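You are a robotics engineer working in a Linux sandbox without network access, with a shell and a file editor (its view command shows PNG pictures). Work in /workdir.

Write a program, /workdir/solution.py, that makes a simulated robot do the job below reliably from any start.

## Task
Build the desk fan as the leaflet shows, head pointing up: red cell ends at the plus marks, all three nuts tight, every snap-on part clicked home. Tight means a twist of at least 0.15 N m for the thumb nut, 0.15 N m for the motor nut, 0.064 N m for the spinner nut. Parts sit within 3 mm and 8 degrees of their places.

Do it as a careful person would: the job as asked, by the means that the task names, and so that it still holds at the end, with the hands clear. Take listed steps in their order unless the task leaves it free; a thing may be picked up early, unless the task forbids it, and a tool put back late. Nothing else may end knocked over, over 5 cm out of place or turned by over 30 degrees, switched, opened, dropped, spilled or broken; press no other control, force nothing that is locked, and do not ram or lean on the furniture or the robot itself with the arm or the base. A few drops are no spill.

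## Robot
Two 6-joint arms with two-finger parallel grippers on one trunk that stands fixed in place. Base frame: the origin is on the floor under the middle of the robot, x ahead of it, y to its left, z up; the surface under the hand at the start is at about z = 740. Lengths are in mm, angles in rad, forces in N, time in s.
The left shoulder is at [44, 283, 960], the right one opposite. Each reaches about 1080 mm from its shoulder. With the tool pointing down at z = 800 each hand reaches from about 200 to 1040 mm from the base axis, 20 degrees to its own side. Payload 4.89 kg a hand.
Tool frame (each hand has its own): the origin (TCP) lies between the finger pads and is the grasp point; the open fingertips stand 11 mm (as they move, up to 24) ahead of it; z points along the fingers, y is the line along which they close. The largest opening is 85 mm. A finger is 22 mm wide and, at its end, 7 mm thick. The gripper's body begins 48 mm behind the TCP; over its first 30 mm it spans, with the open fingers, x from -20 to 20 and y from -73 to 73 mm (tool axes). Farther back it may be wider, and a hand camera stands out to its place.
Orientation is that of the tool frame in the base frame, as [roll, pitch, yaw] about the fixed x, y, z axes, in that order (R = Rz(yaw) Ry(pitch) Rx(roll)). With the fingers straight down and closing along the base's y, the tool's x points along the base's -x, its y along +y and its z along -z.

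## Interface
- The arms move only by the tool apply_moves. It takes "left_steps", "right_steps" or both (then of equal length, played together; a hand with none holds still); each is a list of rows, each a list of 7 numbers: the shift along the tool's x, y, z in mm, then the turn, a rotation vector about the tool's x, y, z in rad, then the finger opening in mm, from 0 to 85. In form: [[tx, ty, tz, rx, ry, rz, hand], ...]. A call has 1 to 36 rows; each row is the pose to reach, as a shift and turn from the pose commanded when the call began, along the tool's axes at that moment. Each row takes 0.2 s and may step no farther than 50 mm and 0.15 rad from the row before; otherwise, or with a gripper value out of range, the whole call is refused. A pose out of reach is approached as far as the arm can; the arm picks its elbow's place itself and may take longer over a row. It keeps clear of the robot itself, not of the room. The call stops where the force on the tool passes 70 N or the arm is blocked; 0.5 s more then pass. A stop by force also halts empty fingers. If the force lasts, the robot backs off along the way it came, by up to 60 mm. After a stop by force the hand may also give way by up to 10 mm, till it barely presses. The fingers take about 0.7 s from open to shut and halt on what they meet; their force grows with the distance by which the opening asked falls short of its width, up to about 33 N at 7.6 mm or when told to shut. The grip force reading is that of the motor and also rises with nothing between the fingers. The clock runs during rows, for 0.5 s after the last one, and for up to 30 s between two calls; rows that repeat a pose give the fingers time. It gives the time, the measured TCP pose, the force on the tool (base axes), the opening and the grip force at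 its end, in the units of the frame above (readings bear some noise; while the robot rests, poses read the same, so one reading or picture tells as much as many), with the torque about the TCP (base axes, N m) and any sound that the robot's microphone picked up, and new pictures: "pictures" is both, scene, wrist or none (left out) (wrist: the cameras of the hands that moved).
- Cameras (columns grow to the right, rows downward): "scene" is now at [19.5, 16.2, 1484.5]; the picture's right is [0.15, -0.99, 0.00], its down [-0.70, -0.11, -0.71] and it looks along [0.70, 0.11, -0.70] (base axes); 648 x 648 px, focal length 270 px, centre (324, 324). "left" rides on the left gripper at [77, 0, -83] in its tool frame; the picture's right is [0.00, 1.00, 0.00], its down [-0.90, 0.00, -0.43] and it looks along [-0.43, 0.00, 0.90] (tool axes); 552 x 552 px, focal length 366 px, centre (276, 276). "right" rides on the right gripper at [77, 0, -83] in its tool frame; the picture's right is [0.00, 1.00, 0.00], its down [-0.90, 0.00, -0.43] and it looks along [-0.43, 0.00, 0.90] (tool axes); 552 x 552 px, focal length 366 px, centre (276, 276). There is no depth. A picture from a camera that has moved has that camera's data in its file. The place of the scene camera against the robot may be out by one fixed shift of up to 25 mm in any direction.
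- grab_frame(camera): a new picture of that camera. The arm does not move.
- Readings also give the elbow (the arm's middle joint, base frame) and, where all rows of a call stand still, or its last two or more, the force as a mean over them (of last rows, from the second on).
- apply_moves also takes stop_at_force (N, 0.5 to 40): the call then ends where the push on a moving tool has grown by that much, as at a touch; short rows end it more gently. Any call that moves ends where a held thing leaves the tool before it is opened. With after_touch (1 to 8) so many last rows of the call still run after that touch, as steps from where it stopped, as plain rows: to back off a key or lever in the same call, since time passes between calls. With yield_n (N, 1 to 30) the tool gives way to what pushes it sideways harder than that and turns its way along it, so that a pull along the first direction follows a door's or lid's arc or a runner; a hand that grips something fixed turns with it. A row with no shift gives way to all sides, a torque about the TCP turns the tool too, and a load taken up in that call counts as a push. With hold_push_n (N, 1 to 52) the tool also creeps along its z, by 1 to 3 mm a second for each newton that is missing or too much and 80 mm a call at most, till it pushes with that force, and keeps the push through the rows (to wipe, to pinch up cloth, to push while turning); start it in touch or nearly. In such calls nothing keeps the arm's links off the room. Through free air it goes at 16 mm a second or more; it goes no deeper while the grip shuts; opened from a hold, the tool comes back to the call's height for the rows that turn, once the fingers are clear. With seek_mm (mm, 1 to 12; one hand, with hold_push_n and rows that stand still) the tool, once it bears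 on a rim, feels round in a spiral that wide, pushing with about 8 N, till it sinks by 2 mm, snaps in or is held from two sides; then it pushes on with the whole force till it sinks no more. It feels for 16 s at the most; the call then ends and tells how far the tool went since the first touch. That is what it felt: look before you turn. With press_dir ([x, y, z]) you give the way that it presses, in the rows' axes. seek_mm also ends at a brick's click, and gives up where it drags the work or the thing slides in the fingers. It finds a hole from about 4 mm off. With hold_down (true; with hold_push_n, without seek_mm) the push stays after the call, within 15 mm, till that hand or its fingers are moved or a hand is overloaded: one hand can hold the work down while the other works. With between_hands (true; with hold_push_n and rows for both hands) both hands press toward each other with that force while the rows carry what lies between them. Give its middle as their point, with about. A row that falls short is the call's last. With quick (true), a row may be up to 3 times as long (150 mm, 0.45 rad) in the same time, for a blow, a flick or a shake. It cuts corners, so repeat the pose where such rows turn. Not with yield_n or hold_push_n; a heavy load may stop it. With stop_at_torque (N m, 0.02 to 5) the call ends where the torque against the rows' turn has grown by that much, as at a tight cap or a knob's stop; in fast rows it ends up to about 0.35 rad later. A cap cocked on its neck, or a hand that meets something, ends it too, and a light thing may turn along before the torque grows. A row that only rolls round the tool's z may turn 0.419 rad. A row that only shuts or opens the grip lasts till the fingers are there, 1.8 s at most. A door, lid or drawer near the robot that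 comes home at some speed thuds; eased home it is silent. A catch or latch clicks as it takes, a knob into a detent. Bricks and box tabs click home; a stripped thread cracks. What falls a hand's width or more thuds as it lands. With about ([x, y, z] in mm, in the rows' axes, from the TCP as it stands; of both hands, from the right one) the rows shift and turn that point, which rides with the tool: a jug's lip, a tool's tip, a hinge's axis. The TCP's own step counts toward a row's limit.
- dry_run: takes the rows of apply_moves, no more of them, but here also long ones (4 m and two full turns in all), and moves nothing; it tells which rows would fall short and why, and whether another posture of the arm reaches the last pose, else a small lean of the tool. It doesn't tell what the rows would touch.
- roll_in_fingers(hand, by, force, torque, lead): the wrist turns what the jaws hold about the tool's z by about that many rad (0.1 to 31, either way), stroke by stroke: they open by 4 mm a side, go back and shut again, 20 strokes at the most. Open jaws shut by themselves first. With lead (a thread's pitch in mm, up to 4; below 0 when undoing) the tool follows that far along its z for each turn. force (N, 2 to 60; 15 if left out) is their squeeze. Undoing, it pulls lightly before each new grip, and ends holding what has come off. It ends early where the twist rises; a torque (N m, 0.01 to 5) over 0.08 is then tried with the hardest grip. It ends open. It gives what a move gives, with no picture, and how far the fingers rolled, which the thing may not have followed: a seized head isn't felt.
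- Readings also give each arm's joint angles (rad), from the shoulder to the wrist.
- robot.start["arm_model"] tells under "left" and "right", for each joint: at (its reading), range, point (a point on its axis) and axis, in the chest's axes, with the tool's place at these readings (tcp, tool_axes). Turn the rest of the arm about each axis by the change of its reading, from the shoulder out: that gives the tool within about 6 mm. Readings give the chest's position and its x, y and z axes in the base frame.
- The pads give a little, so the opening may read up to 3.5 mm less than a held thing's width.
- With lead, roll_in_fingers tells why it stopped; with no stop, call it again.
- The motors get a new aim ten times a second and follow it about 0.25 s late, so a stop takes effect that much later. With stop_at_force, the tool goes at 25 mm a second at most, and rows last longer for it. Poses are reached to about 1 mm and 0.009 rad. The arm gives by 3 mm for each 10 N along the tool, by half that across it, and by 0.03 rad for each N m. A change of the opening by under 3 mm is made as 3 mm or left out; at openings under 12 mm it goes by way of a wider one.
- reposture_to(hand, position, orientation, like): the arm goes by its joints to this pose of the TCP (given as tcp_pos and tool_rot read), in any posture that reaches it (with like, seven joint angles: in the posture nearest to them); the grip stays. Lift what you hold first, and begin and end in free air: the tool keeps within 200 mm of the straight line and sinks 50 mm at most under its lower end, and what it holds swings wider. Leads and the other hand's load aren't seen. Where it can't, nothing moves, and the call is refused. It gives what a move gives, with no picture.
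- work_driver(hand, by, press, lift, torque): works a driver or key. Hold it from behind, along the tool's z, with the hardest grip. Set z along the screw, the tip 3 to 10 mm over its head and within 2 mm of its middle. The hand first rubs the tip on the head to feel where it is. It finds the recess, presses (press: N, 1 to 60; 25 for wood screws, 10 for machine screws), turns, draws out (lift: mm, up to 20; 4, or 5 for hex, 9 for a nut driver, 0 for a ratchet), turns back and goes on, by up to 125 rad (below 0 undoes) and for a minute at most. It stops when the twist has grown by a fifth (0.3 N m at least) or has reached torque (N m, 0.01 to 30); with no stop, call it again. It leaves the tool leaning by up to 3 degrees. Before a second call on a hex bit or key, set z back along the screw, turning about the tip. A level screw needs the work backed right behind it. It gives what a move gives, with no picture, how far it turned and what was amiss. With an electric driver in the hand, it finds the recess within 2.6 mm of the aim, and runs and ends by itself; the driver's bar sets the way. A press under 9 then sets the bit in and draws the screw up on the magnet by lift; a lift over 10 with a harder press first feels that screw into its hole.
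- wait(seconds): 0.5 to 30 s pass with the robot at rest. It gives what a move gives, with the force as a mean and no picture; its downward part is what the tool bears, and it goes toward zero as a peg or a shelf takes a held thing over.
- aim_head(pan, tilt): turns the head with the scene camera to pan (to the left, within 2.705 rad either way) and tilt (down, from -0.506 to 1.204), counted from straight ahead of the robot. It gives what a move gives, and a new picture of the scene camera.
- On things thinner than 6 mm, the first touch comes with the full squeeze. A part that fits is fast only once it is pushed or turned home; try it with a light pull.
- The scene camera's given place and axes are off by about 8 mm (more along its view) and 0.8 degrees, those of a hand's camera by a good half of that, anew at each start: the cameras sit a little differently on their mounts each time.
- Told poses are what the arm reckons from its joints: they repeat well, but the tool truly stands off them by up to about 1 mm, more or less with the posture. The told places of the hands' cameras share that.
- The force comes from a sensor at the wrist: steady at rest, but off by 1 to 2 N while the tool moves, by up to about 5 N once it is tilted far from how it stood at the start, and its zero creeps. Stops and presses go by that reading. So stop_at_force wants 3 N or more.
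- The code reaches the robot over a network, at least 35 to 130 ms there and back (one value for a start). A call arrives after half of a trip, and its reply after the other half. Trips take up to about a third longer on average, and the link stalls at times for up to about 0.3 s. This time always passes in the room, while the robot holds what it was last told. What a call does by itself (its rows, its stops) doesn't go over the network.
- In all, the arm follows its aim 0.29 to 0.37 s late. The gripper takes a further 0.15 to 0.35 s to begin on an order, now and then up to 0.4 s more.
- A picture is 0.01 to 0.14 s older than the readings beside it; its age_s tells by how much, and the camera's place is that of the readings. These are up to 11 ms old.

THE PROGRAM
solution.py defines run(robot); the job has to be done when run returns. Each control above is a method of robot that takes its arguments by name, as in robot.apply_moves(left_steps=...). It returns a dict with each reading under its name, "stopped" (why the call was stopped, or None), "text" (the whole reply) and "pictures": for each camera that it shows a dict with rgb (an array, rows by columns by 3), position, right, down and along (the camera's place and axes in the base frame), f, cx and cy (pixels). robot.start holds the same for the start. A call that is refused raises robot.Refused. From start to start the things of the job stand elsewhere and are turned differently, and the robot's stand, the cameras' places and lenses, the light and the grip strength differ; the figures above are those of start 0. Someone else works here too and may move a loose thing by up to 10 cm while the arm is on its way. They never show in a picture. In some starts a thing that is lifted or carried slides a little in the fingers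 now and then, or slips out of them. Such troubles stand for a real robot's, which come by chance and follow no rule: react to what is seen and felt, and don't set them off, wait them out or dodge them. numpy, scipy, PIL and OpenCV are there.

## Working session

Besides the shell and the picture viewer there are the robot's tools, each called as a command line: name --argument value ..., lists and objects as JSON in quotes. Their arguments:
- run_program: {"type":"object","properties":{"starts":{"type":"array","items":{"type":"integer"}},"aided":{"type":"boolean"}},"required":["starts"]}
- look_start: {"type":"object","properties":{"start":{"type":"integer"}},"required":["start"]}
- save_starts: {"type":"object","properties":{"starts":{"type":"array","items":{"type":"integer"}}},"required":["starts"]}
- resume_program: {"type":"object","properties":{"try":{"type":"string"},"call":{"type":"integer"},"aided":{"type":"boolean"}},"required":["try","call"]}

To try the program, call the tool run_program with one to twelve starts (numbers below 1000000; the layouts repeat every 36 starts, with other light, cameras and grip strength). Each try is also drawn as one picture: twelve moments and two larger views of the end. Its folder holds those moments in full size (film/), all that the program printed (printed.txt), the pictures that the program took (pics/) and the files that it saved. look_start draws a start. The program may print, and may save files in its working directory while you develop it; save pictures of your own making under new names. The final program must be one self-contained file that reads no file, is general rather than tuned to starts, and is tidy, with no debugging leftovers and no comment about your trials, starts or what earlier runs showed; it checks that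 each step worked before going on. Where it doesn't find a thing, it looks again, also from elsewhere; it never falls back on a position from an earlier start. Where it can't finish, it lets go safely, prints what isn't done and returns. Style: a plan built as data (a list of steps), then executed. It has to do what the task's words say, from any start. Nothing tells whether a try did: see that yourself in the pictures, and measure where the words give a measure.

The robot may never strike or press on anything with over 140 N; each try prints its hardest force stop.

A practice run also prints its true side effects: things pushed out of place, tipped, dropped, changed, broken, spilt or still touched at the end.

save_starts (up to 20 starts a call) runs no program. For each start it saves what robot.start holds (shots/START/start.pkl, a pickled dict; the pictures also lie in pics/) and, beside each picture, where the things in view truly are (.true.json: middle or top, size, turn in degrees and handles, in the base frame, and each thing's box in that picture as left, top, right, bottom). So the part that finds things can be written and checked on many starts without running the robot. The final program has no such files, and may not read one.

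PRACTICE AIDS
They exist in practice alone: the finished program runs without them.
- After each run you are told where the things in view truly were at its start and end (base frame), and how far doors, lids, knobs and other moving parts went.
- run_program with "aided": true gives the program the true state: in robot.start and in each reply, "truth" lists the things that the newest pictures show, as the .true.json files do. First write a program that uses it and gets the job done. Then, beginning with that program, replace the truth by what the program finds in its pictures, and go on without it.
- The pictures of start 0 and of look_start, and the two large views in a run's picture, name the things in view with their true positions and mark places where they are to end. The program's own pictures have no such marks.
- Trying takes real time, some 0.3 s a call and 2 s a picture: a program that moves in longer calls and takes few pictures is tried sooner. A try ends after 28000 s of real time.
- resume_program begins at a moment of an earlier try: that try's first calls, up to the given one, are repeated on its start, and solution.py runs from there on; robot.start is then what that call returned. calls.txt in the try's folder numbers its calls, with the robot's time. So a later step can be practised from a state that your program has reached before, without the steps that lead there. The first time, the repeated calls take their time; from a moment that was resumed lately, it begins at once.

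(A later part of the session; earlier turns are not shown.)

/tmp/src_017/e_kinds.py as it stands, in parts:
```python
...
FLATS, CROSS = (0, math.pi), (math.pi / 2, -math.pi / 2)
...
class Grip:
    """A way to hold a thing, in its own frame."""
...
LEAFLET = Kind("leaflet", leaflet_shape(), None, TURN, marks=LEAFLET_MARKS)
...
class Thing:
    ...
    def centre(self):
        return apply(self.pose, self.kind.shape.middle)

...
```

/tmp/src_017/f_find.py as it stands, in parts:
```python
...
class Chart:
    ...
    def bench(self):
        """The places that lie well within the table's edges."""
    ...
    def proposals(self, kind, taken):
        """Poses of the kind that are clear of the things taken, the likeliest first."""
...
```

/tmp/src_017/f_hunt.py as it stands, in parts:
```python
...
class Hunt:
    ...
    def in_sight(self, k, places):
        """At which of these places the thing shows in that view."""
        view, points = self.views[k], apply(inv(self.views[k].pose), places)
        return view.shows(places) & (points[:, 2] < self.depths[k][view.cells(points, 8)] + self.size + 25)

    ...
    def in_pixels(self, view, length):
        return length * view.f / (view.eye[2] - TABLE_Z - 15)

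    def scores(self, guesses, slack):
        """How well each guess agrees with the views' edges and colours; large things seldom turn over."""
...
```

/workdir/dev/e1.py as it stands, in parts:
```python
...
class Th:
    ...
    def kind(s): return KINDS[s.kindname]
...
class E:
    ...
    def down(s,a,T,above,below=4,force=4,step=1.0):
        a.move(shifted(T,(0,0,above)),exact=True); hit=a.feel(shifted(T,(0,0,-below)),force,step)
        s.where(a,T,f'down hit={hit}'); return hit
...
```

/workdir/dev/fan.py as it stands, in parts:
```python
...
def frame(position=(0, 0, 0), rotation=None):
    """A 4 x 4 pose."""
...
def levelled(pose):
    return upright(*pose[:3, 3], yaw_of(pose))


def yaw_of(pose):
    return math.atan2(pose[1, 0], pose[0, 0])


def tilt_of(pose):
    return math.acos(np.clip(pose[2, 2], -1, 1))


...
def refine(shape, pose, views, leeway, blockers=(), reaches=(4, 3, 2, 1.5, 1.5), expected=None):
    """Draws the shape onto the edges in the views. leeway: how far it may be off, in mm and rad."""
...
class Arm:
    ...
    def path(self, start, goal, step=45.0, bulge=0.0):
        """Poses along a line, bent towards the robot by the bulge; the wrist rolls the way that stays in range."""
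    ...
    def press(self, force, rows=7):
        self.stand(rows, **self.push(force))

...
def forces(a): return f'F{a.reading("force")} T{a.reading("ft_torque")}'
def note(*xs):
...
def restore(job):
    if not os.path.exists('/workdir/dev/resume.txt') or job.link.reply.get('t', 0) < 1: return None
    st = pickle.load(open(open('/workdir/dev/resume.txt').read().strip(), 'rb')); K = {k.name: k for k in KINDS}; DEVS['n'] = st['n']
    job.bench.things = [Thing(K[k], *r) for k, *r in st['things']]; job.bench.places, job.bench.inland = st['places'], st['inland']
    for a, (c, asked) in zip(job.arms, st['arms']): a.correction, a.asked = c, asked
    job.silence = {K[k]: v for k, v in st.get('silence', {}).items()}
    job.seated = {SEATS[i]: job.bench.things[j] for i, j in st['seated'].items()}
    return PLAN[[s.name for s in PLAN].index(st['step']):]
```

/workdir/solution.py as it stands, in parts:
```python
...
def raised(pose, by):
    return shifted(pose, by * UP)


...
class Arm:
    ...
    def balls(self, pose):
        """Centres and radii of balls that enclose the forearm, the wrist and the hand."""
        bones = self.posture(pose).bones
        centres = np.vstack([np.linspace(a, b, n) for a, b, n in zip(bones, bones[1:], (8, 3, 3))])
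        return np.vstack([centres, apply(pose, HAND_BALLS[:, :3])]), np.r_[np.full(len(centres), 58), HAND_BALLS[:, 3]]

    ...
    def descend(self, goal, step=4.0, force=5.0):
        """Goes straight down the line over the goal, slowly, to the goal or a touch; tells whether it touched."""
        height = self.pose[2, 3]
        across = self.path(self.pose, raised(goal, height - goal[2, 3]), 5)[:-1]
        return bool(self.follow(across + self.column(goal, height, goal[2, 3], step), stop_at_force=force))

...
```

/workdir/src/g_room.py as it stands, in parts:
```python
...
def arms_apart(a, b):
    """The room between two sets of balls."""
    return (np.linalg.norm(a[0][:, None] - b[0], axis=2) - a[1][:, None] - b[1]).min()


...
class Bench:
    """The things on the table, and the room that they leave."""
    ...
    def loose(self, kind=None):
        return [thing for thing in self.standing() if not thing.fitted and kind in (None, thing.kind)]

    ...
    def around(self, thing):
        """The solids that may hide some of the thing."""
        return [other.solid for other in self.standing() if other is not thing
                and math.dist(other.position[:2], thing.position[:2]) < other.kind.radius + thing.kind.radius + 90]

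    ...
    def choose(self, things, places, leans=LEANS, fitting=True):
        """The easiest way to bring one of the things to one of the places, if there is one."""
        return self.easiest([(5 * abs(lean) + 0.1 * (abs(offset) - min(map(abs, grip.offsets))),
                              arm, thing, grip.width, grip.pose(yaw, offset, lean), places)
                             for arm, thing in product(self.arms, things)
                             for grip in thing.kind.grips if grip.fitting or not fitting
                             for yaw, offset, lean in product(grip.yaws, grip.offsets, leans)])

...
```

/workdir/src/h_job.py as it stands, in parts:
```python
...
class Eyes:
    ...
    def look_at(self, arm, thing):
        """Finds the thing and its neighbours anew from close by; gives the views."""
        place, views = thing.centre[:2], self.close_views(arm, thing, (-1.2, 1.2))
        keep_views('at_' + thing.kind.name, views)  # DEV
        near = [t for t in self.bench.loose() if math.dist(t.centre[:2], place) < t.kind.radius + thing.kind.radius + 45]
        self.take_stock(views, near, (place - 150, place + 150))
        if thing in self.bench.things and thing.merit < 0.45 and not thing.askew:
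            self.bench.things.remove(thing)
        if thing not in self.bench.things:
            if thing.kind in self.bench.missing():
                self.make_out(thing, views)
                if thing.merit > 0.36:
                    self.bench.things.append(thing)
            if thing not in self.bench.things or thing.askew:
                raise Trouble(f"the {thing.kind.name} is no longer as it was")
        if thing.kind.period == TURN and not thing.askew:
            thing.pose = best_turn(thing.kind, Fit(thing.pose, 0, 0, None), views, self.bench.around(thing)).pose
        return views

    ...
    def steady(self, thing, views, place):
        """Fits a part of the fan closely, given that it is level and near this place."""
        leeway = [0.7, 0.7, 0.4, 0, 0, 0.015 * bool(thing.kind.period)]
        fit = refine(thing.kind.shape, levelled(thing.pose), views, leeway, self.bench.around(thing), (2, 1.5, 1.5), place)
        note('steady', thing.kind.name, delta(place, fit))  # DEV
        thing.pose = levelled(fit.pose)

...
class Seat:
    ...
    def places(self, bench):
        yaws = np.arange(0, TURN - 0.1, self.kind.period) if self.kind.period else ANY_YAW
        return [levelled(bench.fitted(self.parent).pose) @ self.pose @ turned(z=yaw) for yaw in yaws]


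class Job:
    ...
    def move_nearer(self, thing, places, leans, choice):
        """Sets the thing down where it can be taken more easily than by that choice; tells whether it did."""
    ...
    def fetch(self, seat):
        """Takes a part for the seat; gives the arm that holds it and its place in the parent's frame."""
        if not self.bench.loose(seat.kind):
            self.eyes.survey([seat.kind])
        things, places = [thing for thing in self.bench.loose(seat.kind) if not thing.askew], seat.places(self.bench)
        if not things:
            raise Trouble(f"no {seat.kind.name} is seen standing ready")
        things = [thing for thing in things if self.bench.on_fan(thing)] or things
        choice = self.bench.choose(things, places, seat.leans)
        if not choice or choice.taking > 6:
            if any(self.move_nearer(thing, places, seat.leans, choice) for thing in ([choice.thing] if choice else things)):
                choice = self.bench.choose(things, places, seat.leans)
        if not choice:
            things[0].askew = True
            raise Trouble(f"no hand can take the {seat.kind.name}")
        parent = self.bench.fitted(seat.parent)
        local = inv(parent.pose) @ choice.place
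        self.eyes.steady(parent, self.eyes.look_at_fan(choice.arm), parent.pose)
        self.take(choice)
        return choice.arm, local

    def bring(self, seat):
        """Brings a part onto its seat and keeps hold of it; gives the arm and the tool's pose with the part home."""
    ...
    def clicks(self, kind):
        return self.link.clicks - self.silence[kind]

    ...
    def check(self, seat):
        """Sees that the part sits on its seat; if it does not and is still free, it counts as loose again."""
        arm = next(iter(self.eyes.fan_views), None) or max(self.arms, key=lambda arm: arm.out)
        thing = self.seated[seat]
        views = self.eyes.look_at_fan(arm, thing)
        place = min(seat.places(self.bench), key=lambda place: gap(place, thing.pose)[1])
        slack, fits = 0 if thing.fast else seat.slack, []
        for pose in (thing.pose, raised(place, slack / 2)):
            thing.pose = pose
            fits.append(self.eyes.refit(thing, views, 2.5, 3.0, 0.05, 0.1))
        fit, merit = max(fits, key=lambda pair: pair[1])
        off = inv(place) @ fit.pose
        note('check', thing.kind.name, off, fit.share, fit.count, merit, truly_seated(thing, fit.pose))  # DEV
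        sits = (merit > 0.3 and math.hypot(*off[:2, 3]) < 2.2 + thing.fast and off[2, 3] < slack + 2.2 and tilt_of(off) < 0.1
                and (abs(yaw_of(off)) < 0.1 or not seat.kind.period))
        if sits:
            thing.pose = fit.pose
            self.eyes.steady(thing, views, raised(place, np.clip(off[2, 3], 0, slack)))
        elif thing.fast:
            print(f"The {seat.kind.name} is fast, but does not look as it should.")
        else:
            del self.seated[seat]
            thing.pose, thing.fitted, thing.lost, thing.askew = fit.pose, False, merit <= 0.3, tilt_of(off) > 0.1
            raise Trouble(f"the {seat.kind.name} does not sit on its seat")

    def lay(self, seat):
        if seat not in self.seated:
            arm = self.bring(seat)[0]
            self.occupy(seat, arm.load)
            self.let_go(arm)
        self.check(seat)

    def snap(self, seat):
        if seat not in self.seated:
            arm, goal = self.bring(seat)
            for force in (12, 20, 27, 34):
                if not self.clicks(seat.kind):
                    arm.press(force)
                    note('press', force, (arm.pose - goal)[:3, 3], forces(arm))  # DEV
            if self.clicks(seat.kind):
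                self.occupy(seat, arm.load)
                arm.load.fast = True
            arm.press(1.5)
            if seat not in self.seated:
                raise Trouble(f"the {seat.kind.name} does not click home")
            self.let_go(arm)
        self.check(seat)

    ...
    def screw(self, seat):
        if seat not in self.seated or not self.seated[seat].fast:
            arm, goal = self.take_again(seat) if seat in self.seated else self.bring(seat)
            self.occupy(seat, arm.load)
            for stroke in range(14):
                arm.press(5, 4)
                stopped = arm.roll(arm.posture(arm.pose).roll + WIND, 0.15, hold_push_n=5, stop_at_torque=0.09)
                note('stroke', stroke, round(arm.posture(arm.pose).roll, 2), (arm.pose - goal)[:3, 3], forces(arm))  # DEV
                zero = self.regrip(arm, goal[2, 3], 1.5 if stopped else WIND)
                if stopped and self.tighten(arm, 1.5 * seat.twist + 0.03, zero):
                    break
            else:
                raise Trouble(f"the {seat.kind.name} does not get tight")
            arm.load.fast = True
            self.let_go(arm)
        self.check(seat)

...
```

```bash
cd /workdir && cat src/d_arm.py src/e_kinds.py
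```

```text
# --------------------------------------------------------------------------- arms

DOWN = frame(rotation=np.diag([-1.0, 1.0, -1.0]))   # fingers down, camera towards -x
STRETCH, ROLL = 808.0, 2.95                         # how far an arm may stretch and its wrist roll
HAND_BALLS = np.array([(0, 0, -5, 32), (0, 42, -62, 32), (0, -42, -62, 32), (78, 0, -100, 36), (-36, 0, -100, 32),
                       (0, 0, -100, 46), (0, 0, -145, 46), (0, 0, -190, 50)], float)


class Trouble(Exception):
    """Something did not go as it should."""


@contextmanager
def reporting():
    """Prints a trouble and goes on."""
    try:
        yield
    except Exception as trouble:
        print(f"Trouble: {trouble}.")


class Link:
    """The robot with its newest reply, and how often it has heard a part click home or pop off."""

    def __init__(self, robot):
        self.robot, self.reply, self.clicks, self.pops = robot, robot.start, 0, 0

    def call(self, control, **arguments):
        try:
            self.reply = getattr(self.robot, control)(**arguments)
        except self.robot.Refused as refusal:
            raise Trouble(f"the robot refused a call: {refusal}") from refusal
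        heard = " ".join(line for line in self.reply["text"].splitlines() if line.startswith("heard"))
        self.clicks, self.pops = self.clicks + heard.count("snap"), self.pops + heard.count("pop")
        return self.reply


@dataclass
class Posture:
    stretch: float      # from the shoulder to the first wrist joint
    roll: float         # of the last joint
    bones: np.ndarray   # elbow, end of the forearm, first wrist joint, wrist centre


class Arm:
    """One arm with its gripper and camera."""

    def __init__(self, link, name):
        self.link, self.name, self.side = link, name, 1 if name == "left" else -1
        self.shoulder = np.array([60.0, self.side * 420.0, 960.0])
        self.home = upright(380, self.side * 480, 1020) @ DOWN
        self.asked, self.correction = 85.0, np.eye(4)
        self.load, self.grip, self.width = None, None, 0.0   # the thing held, its pose in the tool frame, the opening
        self.trace = None                                    # the load's edges as they looked when it was taken

    def reading(self, what):
        return np.array(self.link.reply[f"{self.name}_{what}"], float)

    @property
    def pose(self):
        return frame(self.reading("tcp_pos"), Rotation.from_euler("xyz", self.reading("tool_rot")).as_matrix())

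    @property
    def out(self):
        return gap(self.pose, self.home)[0] > 5

    @property
    def opening(self):
        return max(float(self.reading("gripper_width")), 0.0)

    @property
    def play(self):
        """How far the load could slide before it leaves the fingers."""
        points, tip = apply(self.grip, self.load.kind.shape.cloud), tip_of(self.width)
        return tip - points[(np.abs(points[:, :2]) < (11, self.width / 2 + 1)).all(1), 2].min(initial=tip)

    @property
    def twist(self):
        """The torque against a clockwise turn."""
        return self.reading("ft_torque")[2]

    def posture(self, pose):
        axis = pose[:3, 2]
        wrist = pose[:3, 3] - 242 * axis
        x, y, _ = wrist - self.shoulder
        heading = math.atan2(y, x) + self.side * math.asin(min(1.0, 134 / math.hypot(x, y)))
        out = np.array([math.cos(heading), math.sin(heading), 0])
        across = cross(UP, out)
        ahead = unit(cross(axis, across))
        joint = wrist - 100 * ahead
        far, high = (joint - self.shoulder) @ out, joint[2] - self.shoulder[2]
        stretch = math.hypot(far, high)
        rise = math.atan2(high, far) + math.acos(min((425 ** 2 + stretch ** 2 - 392 ** 2) / (850 * stretch), 1))
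        elbow = self.shoulder + 425 * (math.cos(rise) * out + math.sin(rise) * UP)
        roll = math.atan2(cross(ahead, pose[:3, 0]) @ axis, -ahead @ pose[:3, 0])
        return Posture(stretch, roll, np.array([elbow, joint + self.side * 127 * across, joint, wrist]))

    def balls(self, pose):
        """Centres and radii of balls that enclose the forearm, the wrist and the hand."""
        bones = self.posture(pose).bones
        centres = np.vstack([np.linspace(a, b, n) for a, b, n in zip(bones, bones[1:], (8, 3, 3))])
        return np.vstack([centres, apply(pose, HAND_BALLS[:, :3])]), np.r_[np.full(len(centres), 58), HAND_BALLS[:, 3]]

    def solids(self):
        """The hand, with the fingers as they are and as they are asked to be, and its load, in the tool frame."""
        openings = {round(self.opening), round(self.width if self.load else self.asked)}
        return ([(shape, np.eye(4)) for opening in openings for shape in hand_shapes(opening)]
                + ([(self.load.kind.shape, self.grip)] if self.load else []))

    def strain(self, pose):
        """How awkward the pose is; infinite if the arm can't reach it and a little above it."""
        posture = self.posture(raised(pose, 45))
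        if posture.stretch > STRETCH or abs(posture.roll) > ROLL:
            return math.inf
        return (posture.roll / ROLL) ** 4 + 2 * max(0, (posture.stretch - 760) / (STRETCH - 760)) ** 2

    def facing(self, point):
        """The tool pointing down at the point, its wrist in the middle of its range."""
        pose = upright(*point) @ DOWN
        return pose @ turned(z=self.posture(pose).roll)

    def within_reach(self, pose):
        """The pose, drawn level towards the shoulder as far as need be."""
        for _ in range(6):
            excess = self.posture(pose).stretch - STRETCH - 3
            if excess <= 0:
                break
            pose = shifted(pose, (excess + 0.5) * unit((self.shoulder - pose[:3, 3]) * [1, 1, 0]))
        return pose

    def column(self, pose, first, last, step):
        """Poses straight over this one, from one height to the other."""
        heights = np.linspace(first, last, math.ceil(abs(last - first) / step) + 1)[1:]
        return [self.within_reach(raised(pose, height - pose[2, 3])) for height in heights]

    def path(self, start, goal, step=45.0, bulge=0.0):
        """Poses along a line, bent towards the robot by the bulge; the wrist rolls the way that stays in range."""
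        normal = cross(start[:3, 2], goal[:3, 2])
        swing = normal / max(np.linalg.norm(normal), 1e-9) * math.acos(np.clip(start[:3, 2] @ goal[:3, 2], -1, 1))
        twist = rotvec((rot(swing) @ start[:3, :3]).T @ goal[:3, :3])[2]

        def at(t):
            return frame(start[:3, 3] + t * (goal[:3, 3] - start[:3, 3]) - [bulge * math.sin(math.pi * t), 0, 0],
                         rot(t * swing) @ start[:3, :3] @ rot((0, 0, t * twist)))

        end = np.unwrap([self.posture(at(t)).roll for t in np.linspace(0, 1, 7)])[-1]
        twist += end - wrap(end)
        rows = max(1, math.ceil(max((gap(start, goal)[0] + math.pi * bulge) / step,
                                    math.hypot(np.linalg.norm(swing), twist) / 0.135)))
        return [self.within_reach(at(k / rows)) for k in range(1, rows + 1)]

    def send(self, rows, **options):
        """One call with these shifts and turns; tells why it was stopped, if it was."""
        steps = [[*map(float, row), self.asked] for row in rows]
        stopped = self.link.call("apply_moves", **{f"{self.name}_steps": steps}, **options)["stopped"]
        if self.load and stopped and not options:
            self.link.call("wait", seconds=1.0)
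        if self.load and self.opening < self.width - 3.5:
            thing, self.load = self.load, None
            if not thing.fitted:
                thing.pose, thing.lost = self.pose @ self.grip, True
            raise Trouble(f"the {thing.kind.name} slipped out of the fingers")
        return stopped

    def follow(self, poses, **options):
        """Runs through the poses; tells why it was stopped, if it was."""
        while poses:
            back, rows = inv(self.pose), []
            for pose in poses[:36]:
                step = back @ pose
                if rows and np.linalg.norm(rotvec(step)) > 2.8:
                    break
                rows.append([*step[:3, 3], *rotvec(step)])
            poses = poses[len(rows):]
            stopped = self.send(rows, **options)
            if stopped:
                return stopped
        return None

    def run_through(self, poses):
        """A move through free air."""
        stopped = self.follow(poses + poses[-1:])
        if stopped:
            raise Trouble(f"the {self.name} arm was stopped: {stopped}")

    def move(self, goal, step=45.0):
        self.run_through(self.path(self.pose, goal, step))

    def rise(self, by):
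        height = self.pose[2, 3]
        self.run_through(self.column(self.pose, height, height + by, 12))

    def descend(self, goal, step=4.0, force=5.0):
        """Goes straight down the line over the goal, slowly, to the goal or a touch; tells whether it touched."""
        height = self.pose[2, 3]
        across = self.path(self.pose, raised(goal, height - goal[2, 3]), 5)[:-1]
        return bool(self.follow(across + self.column(goal, height, goal[2, 3], step), stop_at_force=force))

    def stand(self, rows=2, **options):
        return self.send([[0] * 6] * rows, **options)

    def push(self, force):
        """Options for a push straight down, aimed to make up for the arm giving most along the tool."""
        return dict(hold_push_n=force, press_dir=list(map(float, unit(-self.pose[2, :3] * [1, 1, 2]))))

    def press(self, force, rows=7):
        self.stand(rows, **self.push(force))

    def wiggle(self, force, radius):
        """Rubs the load round a small circle and twists it to and fro, pushing it down."""
        kind, load = self.load.kind, self.pose @ self.grip
        twist = min(radius / kind.radius, 0.06) * bool(kind.period)
        steps = [[radius * math.cos(a), radius * math.sin(a), 0, 0, 0, twist * math.sin(2.5 * a)]
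                 for a in np.arange(12) * TURN / 11] + [[0] * 6] * 3
        self.follow([nudged(load, step) @ inv(self.grip) for step in steps], **self.push(force))

    def roll(self, by, step, **options):
        """Rolls the tool about its own axis; tells why it was stopped, if it was."""
        angles = np.linspace(0, by, math.ceil(abs(by) / step) + 1)[1:]
        return self.send([[0, 0, 0, 0, 0, angle] for angle in angles], **options)

    def fingers(self, opening):
        self.asked = float(np.clip(opening, 0, 85))
        self.stand()
        return self.opening

    def view(self):
        picture = self.link.robot.grab_frame(camera=self.name)["pictures"][self.name]
        held = (self.load.kind.shape, self.grip) if self.load else None
        return View(picture, self.pose, self.opening, self.correction, held)


# --------------------------------------------------------------------------- the things of the job

LEANS = (0, 0.17, -0.17, 0.35, -0.35, 0.52, -0.52, 0.68, -0.68)
ANY_YAW = tuple(np.arange(24) * TURN / 24)
FLATS, CROSS = (0, math.pi), (math.pi / 2, -math.pi / 2)


@dataclass
class Grip:
    """A way to hold a thing, in its own frame."""
    width: float                    # of what the fingers close on
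    tips: float                     # height of the fingertips
    yaws: tuple = ANY_YAW           # the tool's turn about the thing's z
    offsets: tuple = (0,)           # of the pads' middle, across the line along which they close
    fitting: bool = True            # False: good only for moving the thing on the table
    aside: float = 0.0              # of the fingers' middle, along that line

    def pinch(self, yaw, offset, lean, side=0.0, depth=4.0):
        """The tool's pose. It leans about the line along which the fingers close, so far from their tips."""
        return (turned(z=yaw) @ frame((offset, self.aside, self.tips + 4)) @ turned(y=-lean) @ DOWN
                @ frame((side, 0, depth - tip_of(self.width))))

    def pose(self, yaw, offset, lean):
        """The pinch in which the lowest corners of the pads are at the height of the fingertips."""
        return raised(self.pinch(yaw, offset, lean), 6.5 * abs(math.sin(lean)) - 8.5 * (1 - math.cos(lean)))


@dataclass(eq=False)
class Kind:
    name: str
    shape: Shape
    colour: str                     # of its upper faces
    period: float                   # the turn after which it looks the same; 0 if it is round
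    grips: tuple = ()
    marks: tuple = ()               # telling points with their colours
    count: int = 1
    rests: tuple = (0.0,)           # heights over the table at which it may lie
    tells: tuple = ()               # coloured points that tell which way up it lies
    rescues: tuple = ()             # more grips, for when it has fallen

    @cached_property
    def bounds(self):
        """Radius and height."""
        points = self.shape.edges(np.array([1e3, 0, 0]))[0]
        return np.hypot(points[:, 0], points[:, 1]).max(), points[:, 2].max()

    @property
    def radius(self):
        return self.bounds[0]

    @property
    def height(self):
        return self.bounds[1]

    def turns(self, step):
        """Turns about z that cover all its looks and move its rim by about this many mm each."""
        return np.linspace(0, self.period, max(1, math.ceil(self.period * self.radius / step)), endpoint=False)

    def leeway(self, shift, height, tilt):
        return [shift, shift, height, tilt, tilt, 0.2 if self.period else 0]

    @cached_property
    def probes(self):
        """Groups of points with the colour that each should show: on the thing, around it and its marks."""
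        if not self.colour:
            return [[mark for mark in self.marks if (mark[1] == "table") == around] for around in (False, True)]
        step = max(1.5, self.radius / 22)
        axis, levels = ladder(self.radius + 8, step), np.arange(0.5, self.height + 1, 2.0)
        grid = np.stack(np.meshgrid(axis, axis, levels, indexing="ij"), -1)
        solid = np.array([self.shape.distance(row.reshape(-1, 3)) < 0.6 for row in grid]).reshape(grid.shape[:3])
        tops, foot = (solid * (levels + 1)).max(2), solid.any(2)
        inside = ndimage.distance_transform_edt(foot) * step > 2
        away, nearest = ndimage.distance_transform_edt(~ndimage.binary_fill_holes(foot), return_indices=True)
        outside, tops, groups = np.abs(away * step - 5.5) < 0.7 * step, tops[tuple(nearest)], []
        for where, colour, count in ((inside, self.colour, 36), (outside, "table", 24)):
            cells = np.random.default_rng(0).permutation(np.argwhere(where))[:count]
            groups.append([((axis[i], axis[j], tops[i, j]), colour) for i, j in cells])
        return groups + ([list(self.marks)] if self.marks else [])


def ring(r, z, colour, n=8):
    return tuple(((r * math.cos(a), r * math.sin(a), z), colour) for a in np.arange(n) * TURN / n)


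LEAFLET_MARKS = (tuple(((5, y, 8), "bright") for y in range(-204, 205, 24))
                 + tuple(((-7, y, 0), "table") for y in range(-200, 201, 40))
                 + tuple(((x, y, 0), "table") for x in range(4, 60, 8) for y in (-224, 224)))

LEAFLET = Kind("leaflet", leaflet_shape(), None, TURN, marks=LEAFLET_MARKS)
TRAY = Kind("cell holder", tray_shape(), "laden", TURN)
BASE = Kind("base", base_shape(), "lilac", TURN, marks=(((37, 24, 6), "red"), ((-37, 24, 6), "red")))
BALLAST = Kind("ballast", ballast_shape(), "bright", 0, (Grip(32, 9),))
CELL = Kind("cell", cell_shape(), "green", TURN,
            (Grip(18.2, 7.2, FLATS, (-21, 21)), Grip(18.2, 4, FLATS, fitting=False), Grip(64.6, 6, CROSS, fitting=False)),
            marks=(((28, 0, 17), "red"),), count=2, rests=(0.0, 4.0, 8.0),
            tells=tuple(((28, 9 * math.sin(a), 9 + 9 * math.cos(a)), "red") for a in ANY_YAW[::2]))
BOARD = Kind("speed board", board_shape(), None, TURN, (Grip(6, 12.5),),
             marks=(((-15, 1, 6), "bright"), ((-15, 5, 6), "bright"), *ring(5.5, 11, "blue", 6), *ring(28, 0, "table")),
             tells=(*ring(7.5, 9, "blue"), *ring(10, 0, "green"), *ring(11, 1.4, "green")),
             rescues=(Grip(24.1, -3.3, FLATS), Grip(40.2, -3.3, CROSS)))
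DECK = Kind("deck", deck_shape(), "lilac", TURN, (Grip(43.8, 7.7),), marks=(((0, -43, 6), "dim"),))
KNOB = Kind("speed knob", knob_shape(), "bright", TURN, (Grip(24, 3),),
            tells=(((0, -6, 13.7), "dim"), ((0, 1.5, 13.7), "bright"), *ring(1, 0, "dim", 2)))
YOKE = Kind("yoke", yoke_shape(), "violet", math.pi, (Grip(29.6, 0.8, FLATS, (26, -26)),),
            rescues=tuple(Grip(16, 36, CROSS, aside=side * 86) for side in SIDES))
THUMB_NUT = Kind("thumb nut", thumb_nut_shape(), "dark", 0, (Grip(29.6, 7),),
                 tells=ring(7, 16.1, "dark") + ring(7, 0, "gold"))
MOTOR_GUARD = Kind("motor guard", motor_guard_shape(), "mesh", math.pi, (Grip(39.6, 12),))
CAP = Kind("pivot cap", cap_shape(), "bright", math.pi,
           (Grip(41.2, 7.5, FLATS), Grip(15.5, 8, CROSS, fitting=False)), count=2)
MOTOR = Kind("motor", motor_shape(), "bright", math.pi, (Grip(6, 36),), tells=ring(5, 32, "gold"),
             rescues=(Grip(24, 14, FLATS), Grip(32, 14, CROSS)))
MOTOR_NUT = Kind("motor nut", motor_nut_shape(), "dark", 0, (Grip(49, 5),))
ROTOR = Kind("rotor", rotor_shape(), "violet", TURN / 5, (Grip(28, 15),))
SPINNER_NUT = Kind("spinner nut", spinner_nut_shape(), "bright", 0, (Grip(25.4, 4),),
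                   tells=ring(1, 16.5, "bright") + ring(1, 0, "dim"))
DOMED_GUARD = Kind("domed guard", domed_guard_shape(), "mesh", math.pi, (Grip(36.8, 30),))
PIN = Kind("push pin", pin_shape(), "dark", 0, (Grip(13, 12.5, offsets=(0, 4.5, -4.5)),),
           count=2, rests=(0.0, 8.5))
PLUG = Kind("hub plug", plug_shape(), None, 0, (Grip(38.2, 9),),
            marks=(*ring(6, 17, "gold"), *ring(14.5, 17, "violet"), *ring(25, 17, "table")),
            tells=ring(6, 17, "gold") + ring(6, 0, "violet"))

KINDS = (LEAFLET, TRAY, BASE, DECK, YOKE, MOTOR_GUARD, DOMED_GUARD, ROTOR, CELL, MOTOR_NUT, PLUG, BOARD, MOTOR,
         BALLAST, THUMB_NUT, CAP, SPINNER_NUT, KNOB, PIN)


@dataclass(eq=False)
class Thing:
    kind: Kind
    pose: np.ndarray
    fitted: bool = False            # it is part of the fan by now
    fast: bool = False              # it is pushed or turned home
    lost: bool = False              # it fell, and lies somewhere near its pose
    askew: bool = False             # it came to rest other than upright on the table
    merit: float = 0.0              # how well it matched the pictures when it was last seen

    @property
    def solid(self):
        return self.kind.shape, self.pose

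    @property
    def position(self):
        return self.pose[:3, 3]

    @property
    def centre(self):
        return apply(self.pose, self.kind.shape.middle)

    @property
    def cloud(self):
        return apply(self.pose, self.kind.shape.cloud)

    @property
    def top(self):
        return self.cloud[:, 2].max() if self.askew else self.pose[2, 3] + self.kind.height

    @property
    def reach(self):
        """How far it may stretch sideways from its position."""
        return 1.3 * self.kind.radius + self.askew * self.kind.height

    @property
    def stands(self):
        """Whether it is upright on the table, as far as the eye can tell."""
        return abs(self.pose[2, 3] - TABLE_Z) + self.kind.radius * tilt_of(self.pose) < 3.5

    def distance(self, points):
        return self.kind.shape.distance(apply(inv(self.pose), points))

    def excludes(self, kind, places):
        """At which of these places a thing of that kind has no room beside this one."""
        if self.kind is TRAY and kind is CELL:
            return np.zeros(len(places), bool)
        if self.askew or self.kind in (LEAFLET, TRAY, YOKE, CELL, CAP, BOARD):
            return np.minimum(self.distance(places + 4 * UP), self.distance(places + 11 * UP)) < 1
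        core = min(self.kind.radius, 0.6 * self.kind.radius + 10)
        return np.linalg.norm((places - self.position)[:, :2], axis=1) < core + 0.3 * kind.radius
```

```bash
cd /workdir && sed -n 150,205p src/f_find.py; echo -------; grep -n -B8 -A8 'seen, blurred = self.in_sight' src/f_hunt.py; echo ------; grep -n -B12 -A14 'fit = refine(shape, guess @ frame' src/f_hunt.py; echo -----; grep -n -B10 -A6 'guesses, scores, slack = guesses' src/f_hunt.py; echo -----; grep -n -A20 'def detour' src/g_room.py
```

```text
        fit = sloping_cell(fit, views, blockers)
    return fit, merit_of(kind, fit, views, blockers)


def choose(offers, wanted, known):
    """The best set of offers that are wanted and clash with nothing, with their merits."""
    offers = sorted((offer for offer in offers if offer[0] > 0.3 and not any(clashes(offer[1], t) for t in known)),
                    key=lambda offer: -offer[0])
    clash, sets = lru_cache(maxsize=None)(clashes), [{}]
    for first in offers:
        sets.append({})
        for merit, thing in [first] + offers:
            missing = wanted.count(thing.kind) - sum(other.kind is thing.kind for other in sets[-1])
            if missing and not any(thing is other or clash(thing, other) for other in sets[-1]):
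                sets[-1][thing] = merit
                thing.rivals = [(round(m, 2), t.kind.name) for m, t in offers if t is not thing and (t.kind is thing.kind or gap(t.pose, thing.pose)[0] < 15) and m > .2]  # DEV
    return max(sets, key=lambda chosen: sum((merit - 0.3) ** 2 for merit in chosen.values()))


def pins_on(tray, views):
    """Likely poses of a pin that stands on the holder, where its colour does not tell."""
    near, shifts = nearest_views(views, tray.pose, TRAY), ladder(56, 1.0)
    poses = pose_grid(tray.pose, shifts, shifts, [PIN.rests[1]])
    scores = edge_scores(PIN.shape, poses, near, seen_at=shifted(tray.pose, 9 * UP))
    for _ in range(3 if near else 0):
        best = poses[scores.argmax()]
        scores[np.linalg.norm(poses[:, :3, 3] - best[:3, 3], axis=1) < 9] = 0
        yield best


def find_things(chart, wanted, known):
    """Looks for things of the wanted kinds on the chart, large ones first; gives those found."""
    views, found = chart.views, [Thing(LEAFLET, pose) for pose in islice(chart.proposals(LEAFLET, []), LEAFLET in wanted)]
    wanted = [kind for kind in wanted if kind is not LEAFLET]
    for least, most in ((50, math.inf), (10, 50), (0, 10)):
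        taken, offers, chosen = known + found, [], {}
        sources = {k: chart.proposals(k, taken) for k in dict.fromkeys(wanted) if least < k.radius <= most}
        if PIN in sources:
            sources[PIN] = chain(islice(sources[PIN], 6), *(pins_on(t, views) for t in taken if t.kind is TRAY),
                                 sources[PIN])
        for attempt in range(4):
            sure = [thing for thing, merit in chosen.items() if merit > 0.55]
            for kind, source in sources.items():
                lacking = wanted.count(kind) - sum(thing.kind is kind for thing in sure)
                free = (pose for pose in source if not any(clashes(Thing(kind, pose), t) for t in sure))
                doubtful = [thing.pose for thing in chosen if (thing.kind is kind and thing not in sure)
                            or {thing.kind, kind} == {KNOB, SPINNER_NUT}]
                for pose in [*islice(free, lacking and lacking + (1 if least == 50 else 2)), *doubtful * (attempt == 1)]:
                    near = nearest_views(views, pose, kind)
                    if near:
                        blockers = [t.solid for t in taken if gap(t.pose, pose)[0] < 150 + t.kind.radius]
                        fit, merit = settle(kind, pose, near, blockers, 6 + min(kind.radius, 90) / 20)
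                        offers.append((merit, Thing(kind, fit.pose)))
            chosen = choose(offers, wanted, taken)
        found += chosen
    return found
-------
99-        """Guesses with these points where their colour shows: square to the table, as the thing fell, or any way up."""
100-        count, spread = 60000 // len(self.patches), np.linalg.norm(points.std(0))
101-        away = np.linalg.norm((self.supports - apply(pose, self.kind.shape.middle))[:, :2], axis=1)
102-        odds = (away <= max(span, away.min())) * (1 + 8 * np.exp(-(away / 25) ** 2))
103-        spots = DICE.choice(self.supports, 4 * count, p=odds / odds.sum())
104-        spots += DICE.normal(0, [5 + 0.2 * self.size] * 2 + [0.2 * self.size], spots.shape) + 0.45 * self.size * UP
105-        total, views = np.full((2, len(spots)), 1e-3)
106-        for k, view in enumerate(self.views):
107:            seen, blurred = self.in_sight(k, spots), cv2.GaussianBlur(shares[k], (0, 0), self.in_pixels(view, spread / 4))
108-            total += seen * blurred[view.cells(apply(inv(view.pose), spots), 2)]
109-            views += seen
110-        odds = (total / np.maximum(views, 1.5)) ** 4 + 1e-12
111-        turns = Rotation.from_rotvec(DICE.uniform(0, TURN, (count, 1)) * UP).as_matrix() @ DICE.choice(SQUARE, count)
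112-        turns[::6] = pose[:3, :3]
113-        turns = random_turns(DICE.choice([0.03, 0.2, 0.8], (count, 1))) @ turns
114-        return self.rested(DICE.choice(spots, count, p=odds / odds.sum()) - turns @ points.mean(0), turns)
115-
------
123-        while alive.any() and len(kept) < most:
124-            kept.append(alive.argmax())
125-            alive[alive] = np.linalg.norm(traits[alive] - traits[kept[-1]], axis=1) > 0.3
126-        return guesses[kept]
127-
128-    def judged(self, guess):
129-        """The merit of the guess and the thing's pose, once it is drawn onto the edges."""
130-        kind, shape = self.kind, self.kind.shape
131-        near = [t for t in self.things if math.dist(t.position[:2], guess[:2, 3]) < t.kind.radius + self.size + 70]
132-        views, blockers = nearest_views(self.views, guess, kind), [thing.solid for thing in near]
133-        if not views or any(t.kind is kind and math.dist(t.centre, guess[:3, 3]) < min(self.size, 14) for t in near):
134-            return 0.0, guess
135:        fit = refine(shape, guess @ frame(-shape.middle), views, [3, 3, 3, 0.15, 0.15, 0.15], blockers, (3, 2, 1.5, 1.5))
136-        guess = fit.pose @ frame(shape.middle)
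137-        points = np.vstack([apply(fit.pose, shape.cloud), apply(guess, self.flesh)])
138-        room = min([thing.distance(points).min() for thing in near] + [points[:, 2].min() - TABLE_Z])
139-        merit = math.sqrt(fit.share * self.scores(guess[None], 0.5)[0]) * (fit.count / 300) ** 0.2
140-        if kind.tells:
141-            merit *= 0.6 + 0.4 * mark_match(kind.tells, fit.pose, views, blockers + [(shape, fit.pose)])
142-        return merit * (0.3 + 0.7 * ramp(abs(room), 9, 1.5)), belly_down(fit.pose) if kind is CELL else fit.pose
143-
144-    def finds(self, pose, span):
145-        """Likely poses of the thing within the span of where it fell, with their merits, the best first."""
146-        guesses = np.vstack([self.first_guesses(pose, span, *patch) for patch in self.patches])
147-        slack = min(0.1 * self.size, 4)
148-        scores = self.scores(guesses, slack)
149-        for lines in (800, 400, 200, 100, 60, 60, 60, 60, 40, 40):
-----
146-        guesses = np.vstack([self.first_guesses(pose, span, *patch) for patch in self.patches])
147-        slack = min(0.1 * self.size, 4)
148-        scores = self.scores(guesses, slack)
149-        for lines in (800, 400, 200, 100, 60, 60, 60, 60, 40, 40):
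150-            parents = np.repeat(self.best_of(guesses, scores, lines), 40, axis=0)
151-            steps = DICE.uniform(0.5, 3, (len(parents), 1)) * max(slack, 0.4)
152-            steps[::40] = 0
153-            guesses = self.rested(parents[:, :3, 3] + DICE.normal(0, steps * [0.6, 0.6, 1]),
154-                                  random_turns(steps / self.size) @ parents[:, :3, :3])
155-            scores = self.scores(guesses, slack).reshape(-1, 40)
156:            guesses, scores, slack = guesses[scores.argmax(1) + 40 * np.arange(len(scores))], scores.max(1), 0.77 * slack
157-        return sorted(map(self.judged, self.best_of(guesses, scores, 12)), key=lambda find: -find[0])
-----
257:    def detour(self, thing, places, leans):
258-        """The easiest way to a spare place from which the thing can be brought to one of the places, with both costs."""
259-        ways = []
260-        for arms in (self.arms[:1], self.arms[1:], self.arms):
261-            first = self.choose([thing], self.spare_places(thing, arms), fitting=False)
262-            if first:
263-                moved = Thing(thing.kind, first.place)
264-                then = Bench(self.arms, [moved] + [t for t in self.things if t is not thing]).choose([moved], places, leans)
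265-                if then:
266-                    ways.append((first, then))
267-        return min(ways, key=lambda way: way[0].cost + way[1].cost, default=(None, None))
268-
269-    def presses(self, things):
270-        """For each arm one of the two things, and the pose in which its shut fingertips push it down."""
271-        options = {(arm, thing): [] for arm, thing in product(self.arms, things)}
272-        for (arm, thing), yaw, lean in product(options, ANY_YAW, (0.17, 0.35, 0.52)):
273-            pose = raised(levelled(thing.pose), thing.kind.height) @ FINGERTIPS.pose(yaw, 6.5, lean)
274-            cost = 5 * lean + arm.strain(pose)
275-            if cost < math.inf and self.arm_clearance(arm, pose, self.other(arm).home) > 10:
276-                cost += sum(crowding(self.clearance(shape, pose, thing)) for shape in hand_shapes(0))
277-                options[arm, thing].append((cost, arm.balls(pose), (arm, thing, pose)))
```

```bash
cd /workdir && cp -r src /tmp/src_018b && cat > /tmp/tidy1.py <<'EOF'
import sys
sys.path.insert(0,'/workdir/dev'); from sub import sub
sub('src/e_kinds.py',
'''            (Grip(18.2, 7.2, FLATS, (-21, 21)), Grip(18.2, 4, FLATS, fitting=False), Grip(64.6, 6, CROSS, fitting=False)),
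''','''            (Grip(18.2, 7.2, FLATS, (-21, 21)), Grip(18.2, 4, FLATS, fitting=False),
             Grip(64.6, 6, CROSS, fitting=False)),
''')
sub('src/f_find.py',
'''    views, found = chart.views, [Thing(LEAFLET, pose) for pose in islice(chart.proposals(LEAFLET, []), LEAFLET in wanted)]
    wanted = [kind for kind in wanted if kind is not LEAFLET]
''','''    found = [Thing(LEAFLET, pose) for pose in islice(chart.proposals(LEAFLET, []), LEAFLET in wanted)]
    views, wanted = chart.views, [kind for kind in wanted if kind is not LEAFLET]
''',
'''                for pose in [*islice(free, lacking and lacking + (1 if least == 50 else 2)), *doubtful * (attempt == 1)]:
''','''                fresh = islice(free, lacking and lacking + (1 if least == 50 else 2))
                for pose in [*fresh, *(doubtful if attempt == 1 else [])]:
''')
sub('src/f_hunt.py',
'''            seen, blurred = self.in_sight(k, spots), cv2.GaussianBlur(shares[k], (0, 0), self.in_pixels(view, spread / 4))
''','''            seen = self.in_sight(k, spots)
            blurred = cv2.GaussianBlur(shares[k], (0, 0), self.in_pixels(view, spread / 4))
''',
'''        fit = refine(shape, guess @ frame(-shape.middle), views, [3, 3, 3, 0.15, 0.15, 0.15], blockers, (3, 2, 1.5, 1.5))
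''','''        fit = refine(shape, guess @ frame(-shape.middle), views, [3] * 3 + [0.15] * 3, blockers, (3, 2, 1.5, 1.5))
''',
'''            guesses, scores, slack = guesses[scores.argmax(1) + 40 * np.arange(len(scores))], scores.max(1), 0.77 * slack
''','''            guesses, scores = guesses[scores.argmax(1) + 40 * np.arange(len(scores))], scores.max(1)
            slack *= 0.77
''')
sub('src/g_room.py',
'''        """The easiest way to a spare place from which the thing can be brought to one of the places, with both costs."""
''','''        """The easiest way to a spare place, and from there on to one of the places."""
''',
'''                then = Bench(self.arms, [moved] + [t for t in self.things if t is not thing]).choose([moved], places, leans)
''','''                later = Bench(self.arms, [moved] + [t for t in self.things if t is not thing])
                then = later.choose([moved], places, leans)
''')
sub('src/h_job.py',
'''        near = [t for t in self.bench.loose() if math.dist(t.centre[:2], place) < t.kind.radius + thing.kind.radius + 45]
''','''        span = thing.kind.radius + 45
        near = [t for t in self.bench.loose() if math.dist(t.centre[:2], place) < t.kind.radius + span]
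''',
'''        leeway = [0.7, 0.7, 0.4, 0, 0, 0.015 * bool(thing.kind.period)]
        fit = refine(thing.kind.shape, levelled(thing.pose), views, leeway, self.bench.around(thing), (2, 1.5, 1.5), place)
''','''        leeway, blockers = [0.7, 0.7, 0.4, 0, 0, 0.015 * bool(thing.kind.period)], self.bench.around(thing)
        fit = refine(thing.kind.shape, levelled(thing.pose), views, leeway, blockers, (2, 1.5, 1.5), place)
''',
'''            if any(self.move_nearer(thing, places, seat.leans, choice) for thing in ([choice.thing] if choice else things)):
''','''            awkward = [choice.thing] if choice else things
            if any(self.move_nearer(thing, places, seat.leans, choice) for thing in awkward):
''',
'''        sits = (merit > 0.3 and math.hypot(*off[:2, 3]) < 2.2 + thing.fast and off[2, 3] < slack + 2.2 and tilt_of(off) < 0.1
                and (abs(yaw_of(off)) < 0.1 or not seat.kind.period))
        if sits:
''','''        near = math.hypot(*off[:2, 3]) < (3.2 if thing.fast else 2.2) and off[2, 3] < slack + 2.2
        square = tilt_of(off) < 0.1 and (abs(yaw_of(off)) < 0.1 or not seat.kind.period)
        if merit > 0.3 and near and square:
''',
'''            arm, goal = self.bring(seat)
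            for force in (12, 20, 27, 34):
                if not self.clicks(seat.kind):
                    arm.press(force)
                    note('press', force, (arm.pose - goal)[:3, 3], forces(arm))  # DEV
''','''            arm = self.bring(seat)[0]
            goal = arm.pose  # DEV
            for force in (12, 20, 27, 34):
                if not self.clicks(seat.kind):
                    arm.press(force)
                    note('press', force, (arm.pose - goal)[:3, 3], forces(arm))  # DEV
''',
'''            for stroke in range(14):
''','''            for _ in range(14):
''',
'''note('stroke', stroke, round''','''note('stroke', _, round''',
)
EOF
python3 /tmp/tidy1.py; grep -n -A32 'def press_both' src/h_job.py; sed -n 269,283p src/g_room.py
```

```text
562:    def press_both(self, seats):
563-        pair = self.bench.presses([self.seated[seat] for seat in seats])
564-        self.eyes.fan_views.clear()
565-        for arm in self.arms:
566-            self.eyes.park(arm)
567-        for aside in (110, 0):
568-            for arm, thing, pose in pair:
569-                note('presser', arm.name, pose, arms_apart(*(a.balls(p) for a, _, p in pair)))  # DEV
570-                arm.asked = 0.0
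571-                arm.run_through(self.bench.route(arm, shifted(pose, (0, arm.side * aside, 20))))
572-        for arm, thing, pose in pair:
573-            arm.descend(raised(pose, -5), 1.0, 3.5)
574-            note('touch', (arm.pose - pose)[:3, 3], forces(arm))  # DEV
575-        reached = []
576-        for force in (7, 14, 20, 26, 32):
577-            if self.clicks(seats[0].kind) < 2:
578-                reached.append(force)
579-                for arm, thing, pose in pair:
580-                    arm.press(force)
581-                    note('press', force, arm.name, (arm.pose - pose)[:3, 3], forces(arm))  # DEV
582-        for force in [*reached[-2::-1], 1.5]:
583-            for arm in self.arms:
584-                arm.press(force, 4)
585-        for arm in self.arms:
586-            arm.rise(25)
587-        for arm in self.arms:
588-            arm.run_through(self.bench.route(arm, shifted(arm.pose, (0, arm.side * 110, 0))))
589-
590-    def put_away(self, arm):
591-        """Sets the load down on a spare place or, failing that, on whatever lies under it."""
592-        thing = arm.load
593-        rest = thing.kind.shape.resting(thing.pose) if thing.askew else np.eye(4)
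594-        places = sorted((place @ rest for place in self.bench.spare_places(thing, [arm])),

    def presses(self, things):
        """For each arm one of the two things, and the pose in which its shut fingertips push it down."""
        options = {(arm, thing): [] for arm, thing in product(self.arms, things)}
        for (arm, thing), yaw, lean in product(options, ANY_YAW, (0.17, 0.35, 0.52)):
            pose = raised(levelled(thing.pose), thing.kind.height) @ FINGERTIPS.pose(yaw, 6.5, lean)
            cost = 5 * lean + arm.strain(pose)
            if cost < math.inf and self.arm_clearance(arm, pose, self.other(arm).home) > 10:
                cost += sum(crowding(self.clearance(shape, pose, thing)) for shape in hand_shapes(0))
                options[arm, thing].append((cost, arm.balls(pose), (arm, thing, pose)))
        pairs = [(a[0] + b[0] + 20 * crowding(min(arms_apart(a[1], b[1]), 60)), a[2], b[2])
                 for order in (things, things[::-1]) for a, b in product(*(options[k] for k in zip(self.arms, order)))]
        cost, *pair = min(pairs, key=lambda p: p[0], default=(math.inf,))
        if cost == math.inf:
            raise Trouble("the hands have no room to push side by side")
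```

```bash
cd /workdir && cat > /tmp/tidy2.py <<'EOF'
import sys
sys.path.insert(0,'/workdir/dev'); from sub import sub
sub('src/g_room.py',
'''        """For each arm one of the two things, and the pose in which its shut fingertips push it down."""
''','''        """Each arm with the pose in which its shut fingertips push one of the two things down."""
''',
'''(cost, arm.balls(pose), (arm, thing, pose)))''','''(cost, arm.balls(pose), (arm, pose)))''')
sub('src/h_job.py',
'''            for arm, thing, pose in pair:
                note('presser', arm.name, pose, arms_apart(*(a.balls(p) for a, _, p in pair)))  # DEV
''','''            for arm, pose in pair:
                note('presser', arm.name, pose, arms_apart(*(a.balls(p) for a, p in pair)))  # DEV
''',
'''        for arm, thing, pose in pair:
            arm.descend(raised(pose, -5), 1.0, 3.5)
''','''        for arm, pose in pair:
            arm.descend(raised(pose, -5), 1.0, 3.5)
''',
'''                for arm, thing, pose in pair:
                    arm.press(force)
                    note('press', force, arm.name, (arm.pose - pose)[:3, 3], forces(arm))  # DEV
''','''                for arm, _ in pair:
                    arm.press(force)
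                    note('press', force, arm.name, (arm.pose - _)[:3, 3], forces(arm))  # DEV
''')
EOF
python3 /tmp/tidy2.py; dev/build.sh final; python3 dev/unused.py; awk 'length>120' solution.py | wc -l; dev/build.sh; cd dev && timeout 500 python3 fake.py 0 2>&1 | tail -5
```

```text
unused def run
2561 lines
0
  [744] take left hub plug(935.2,65.8,739.5 y0.0 t0.0) cost 5.7 taking 2.8 lean 20 w 38.2
  [763] ! heard: snap
== pivot caps still home @772 t=1322 cpu=46 mem=137 10:21
The fan is built.
t 1326 calls 773 pics 199 cpu 45
```

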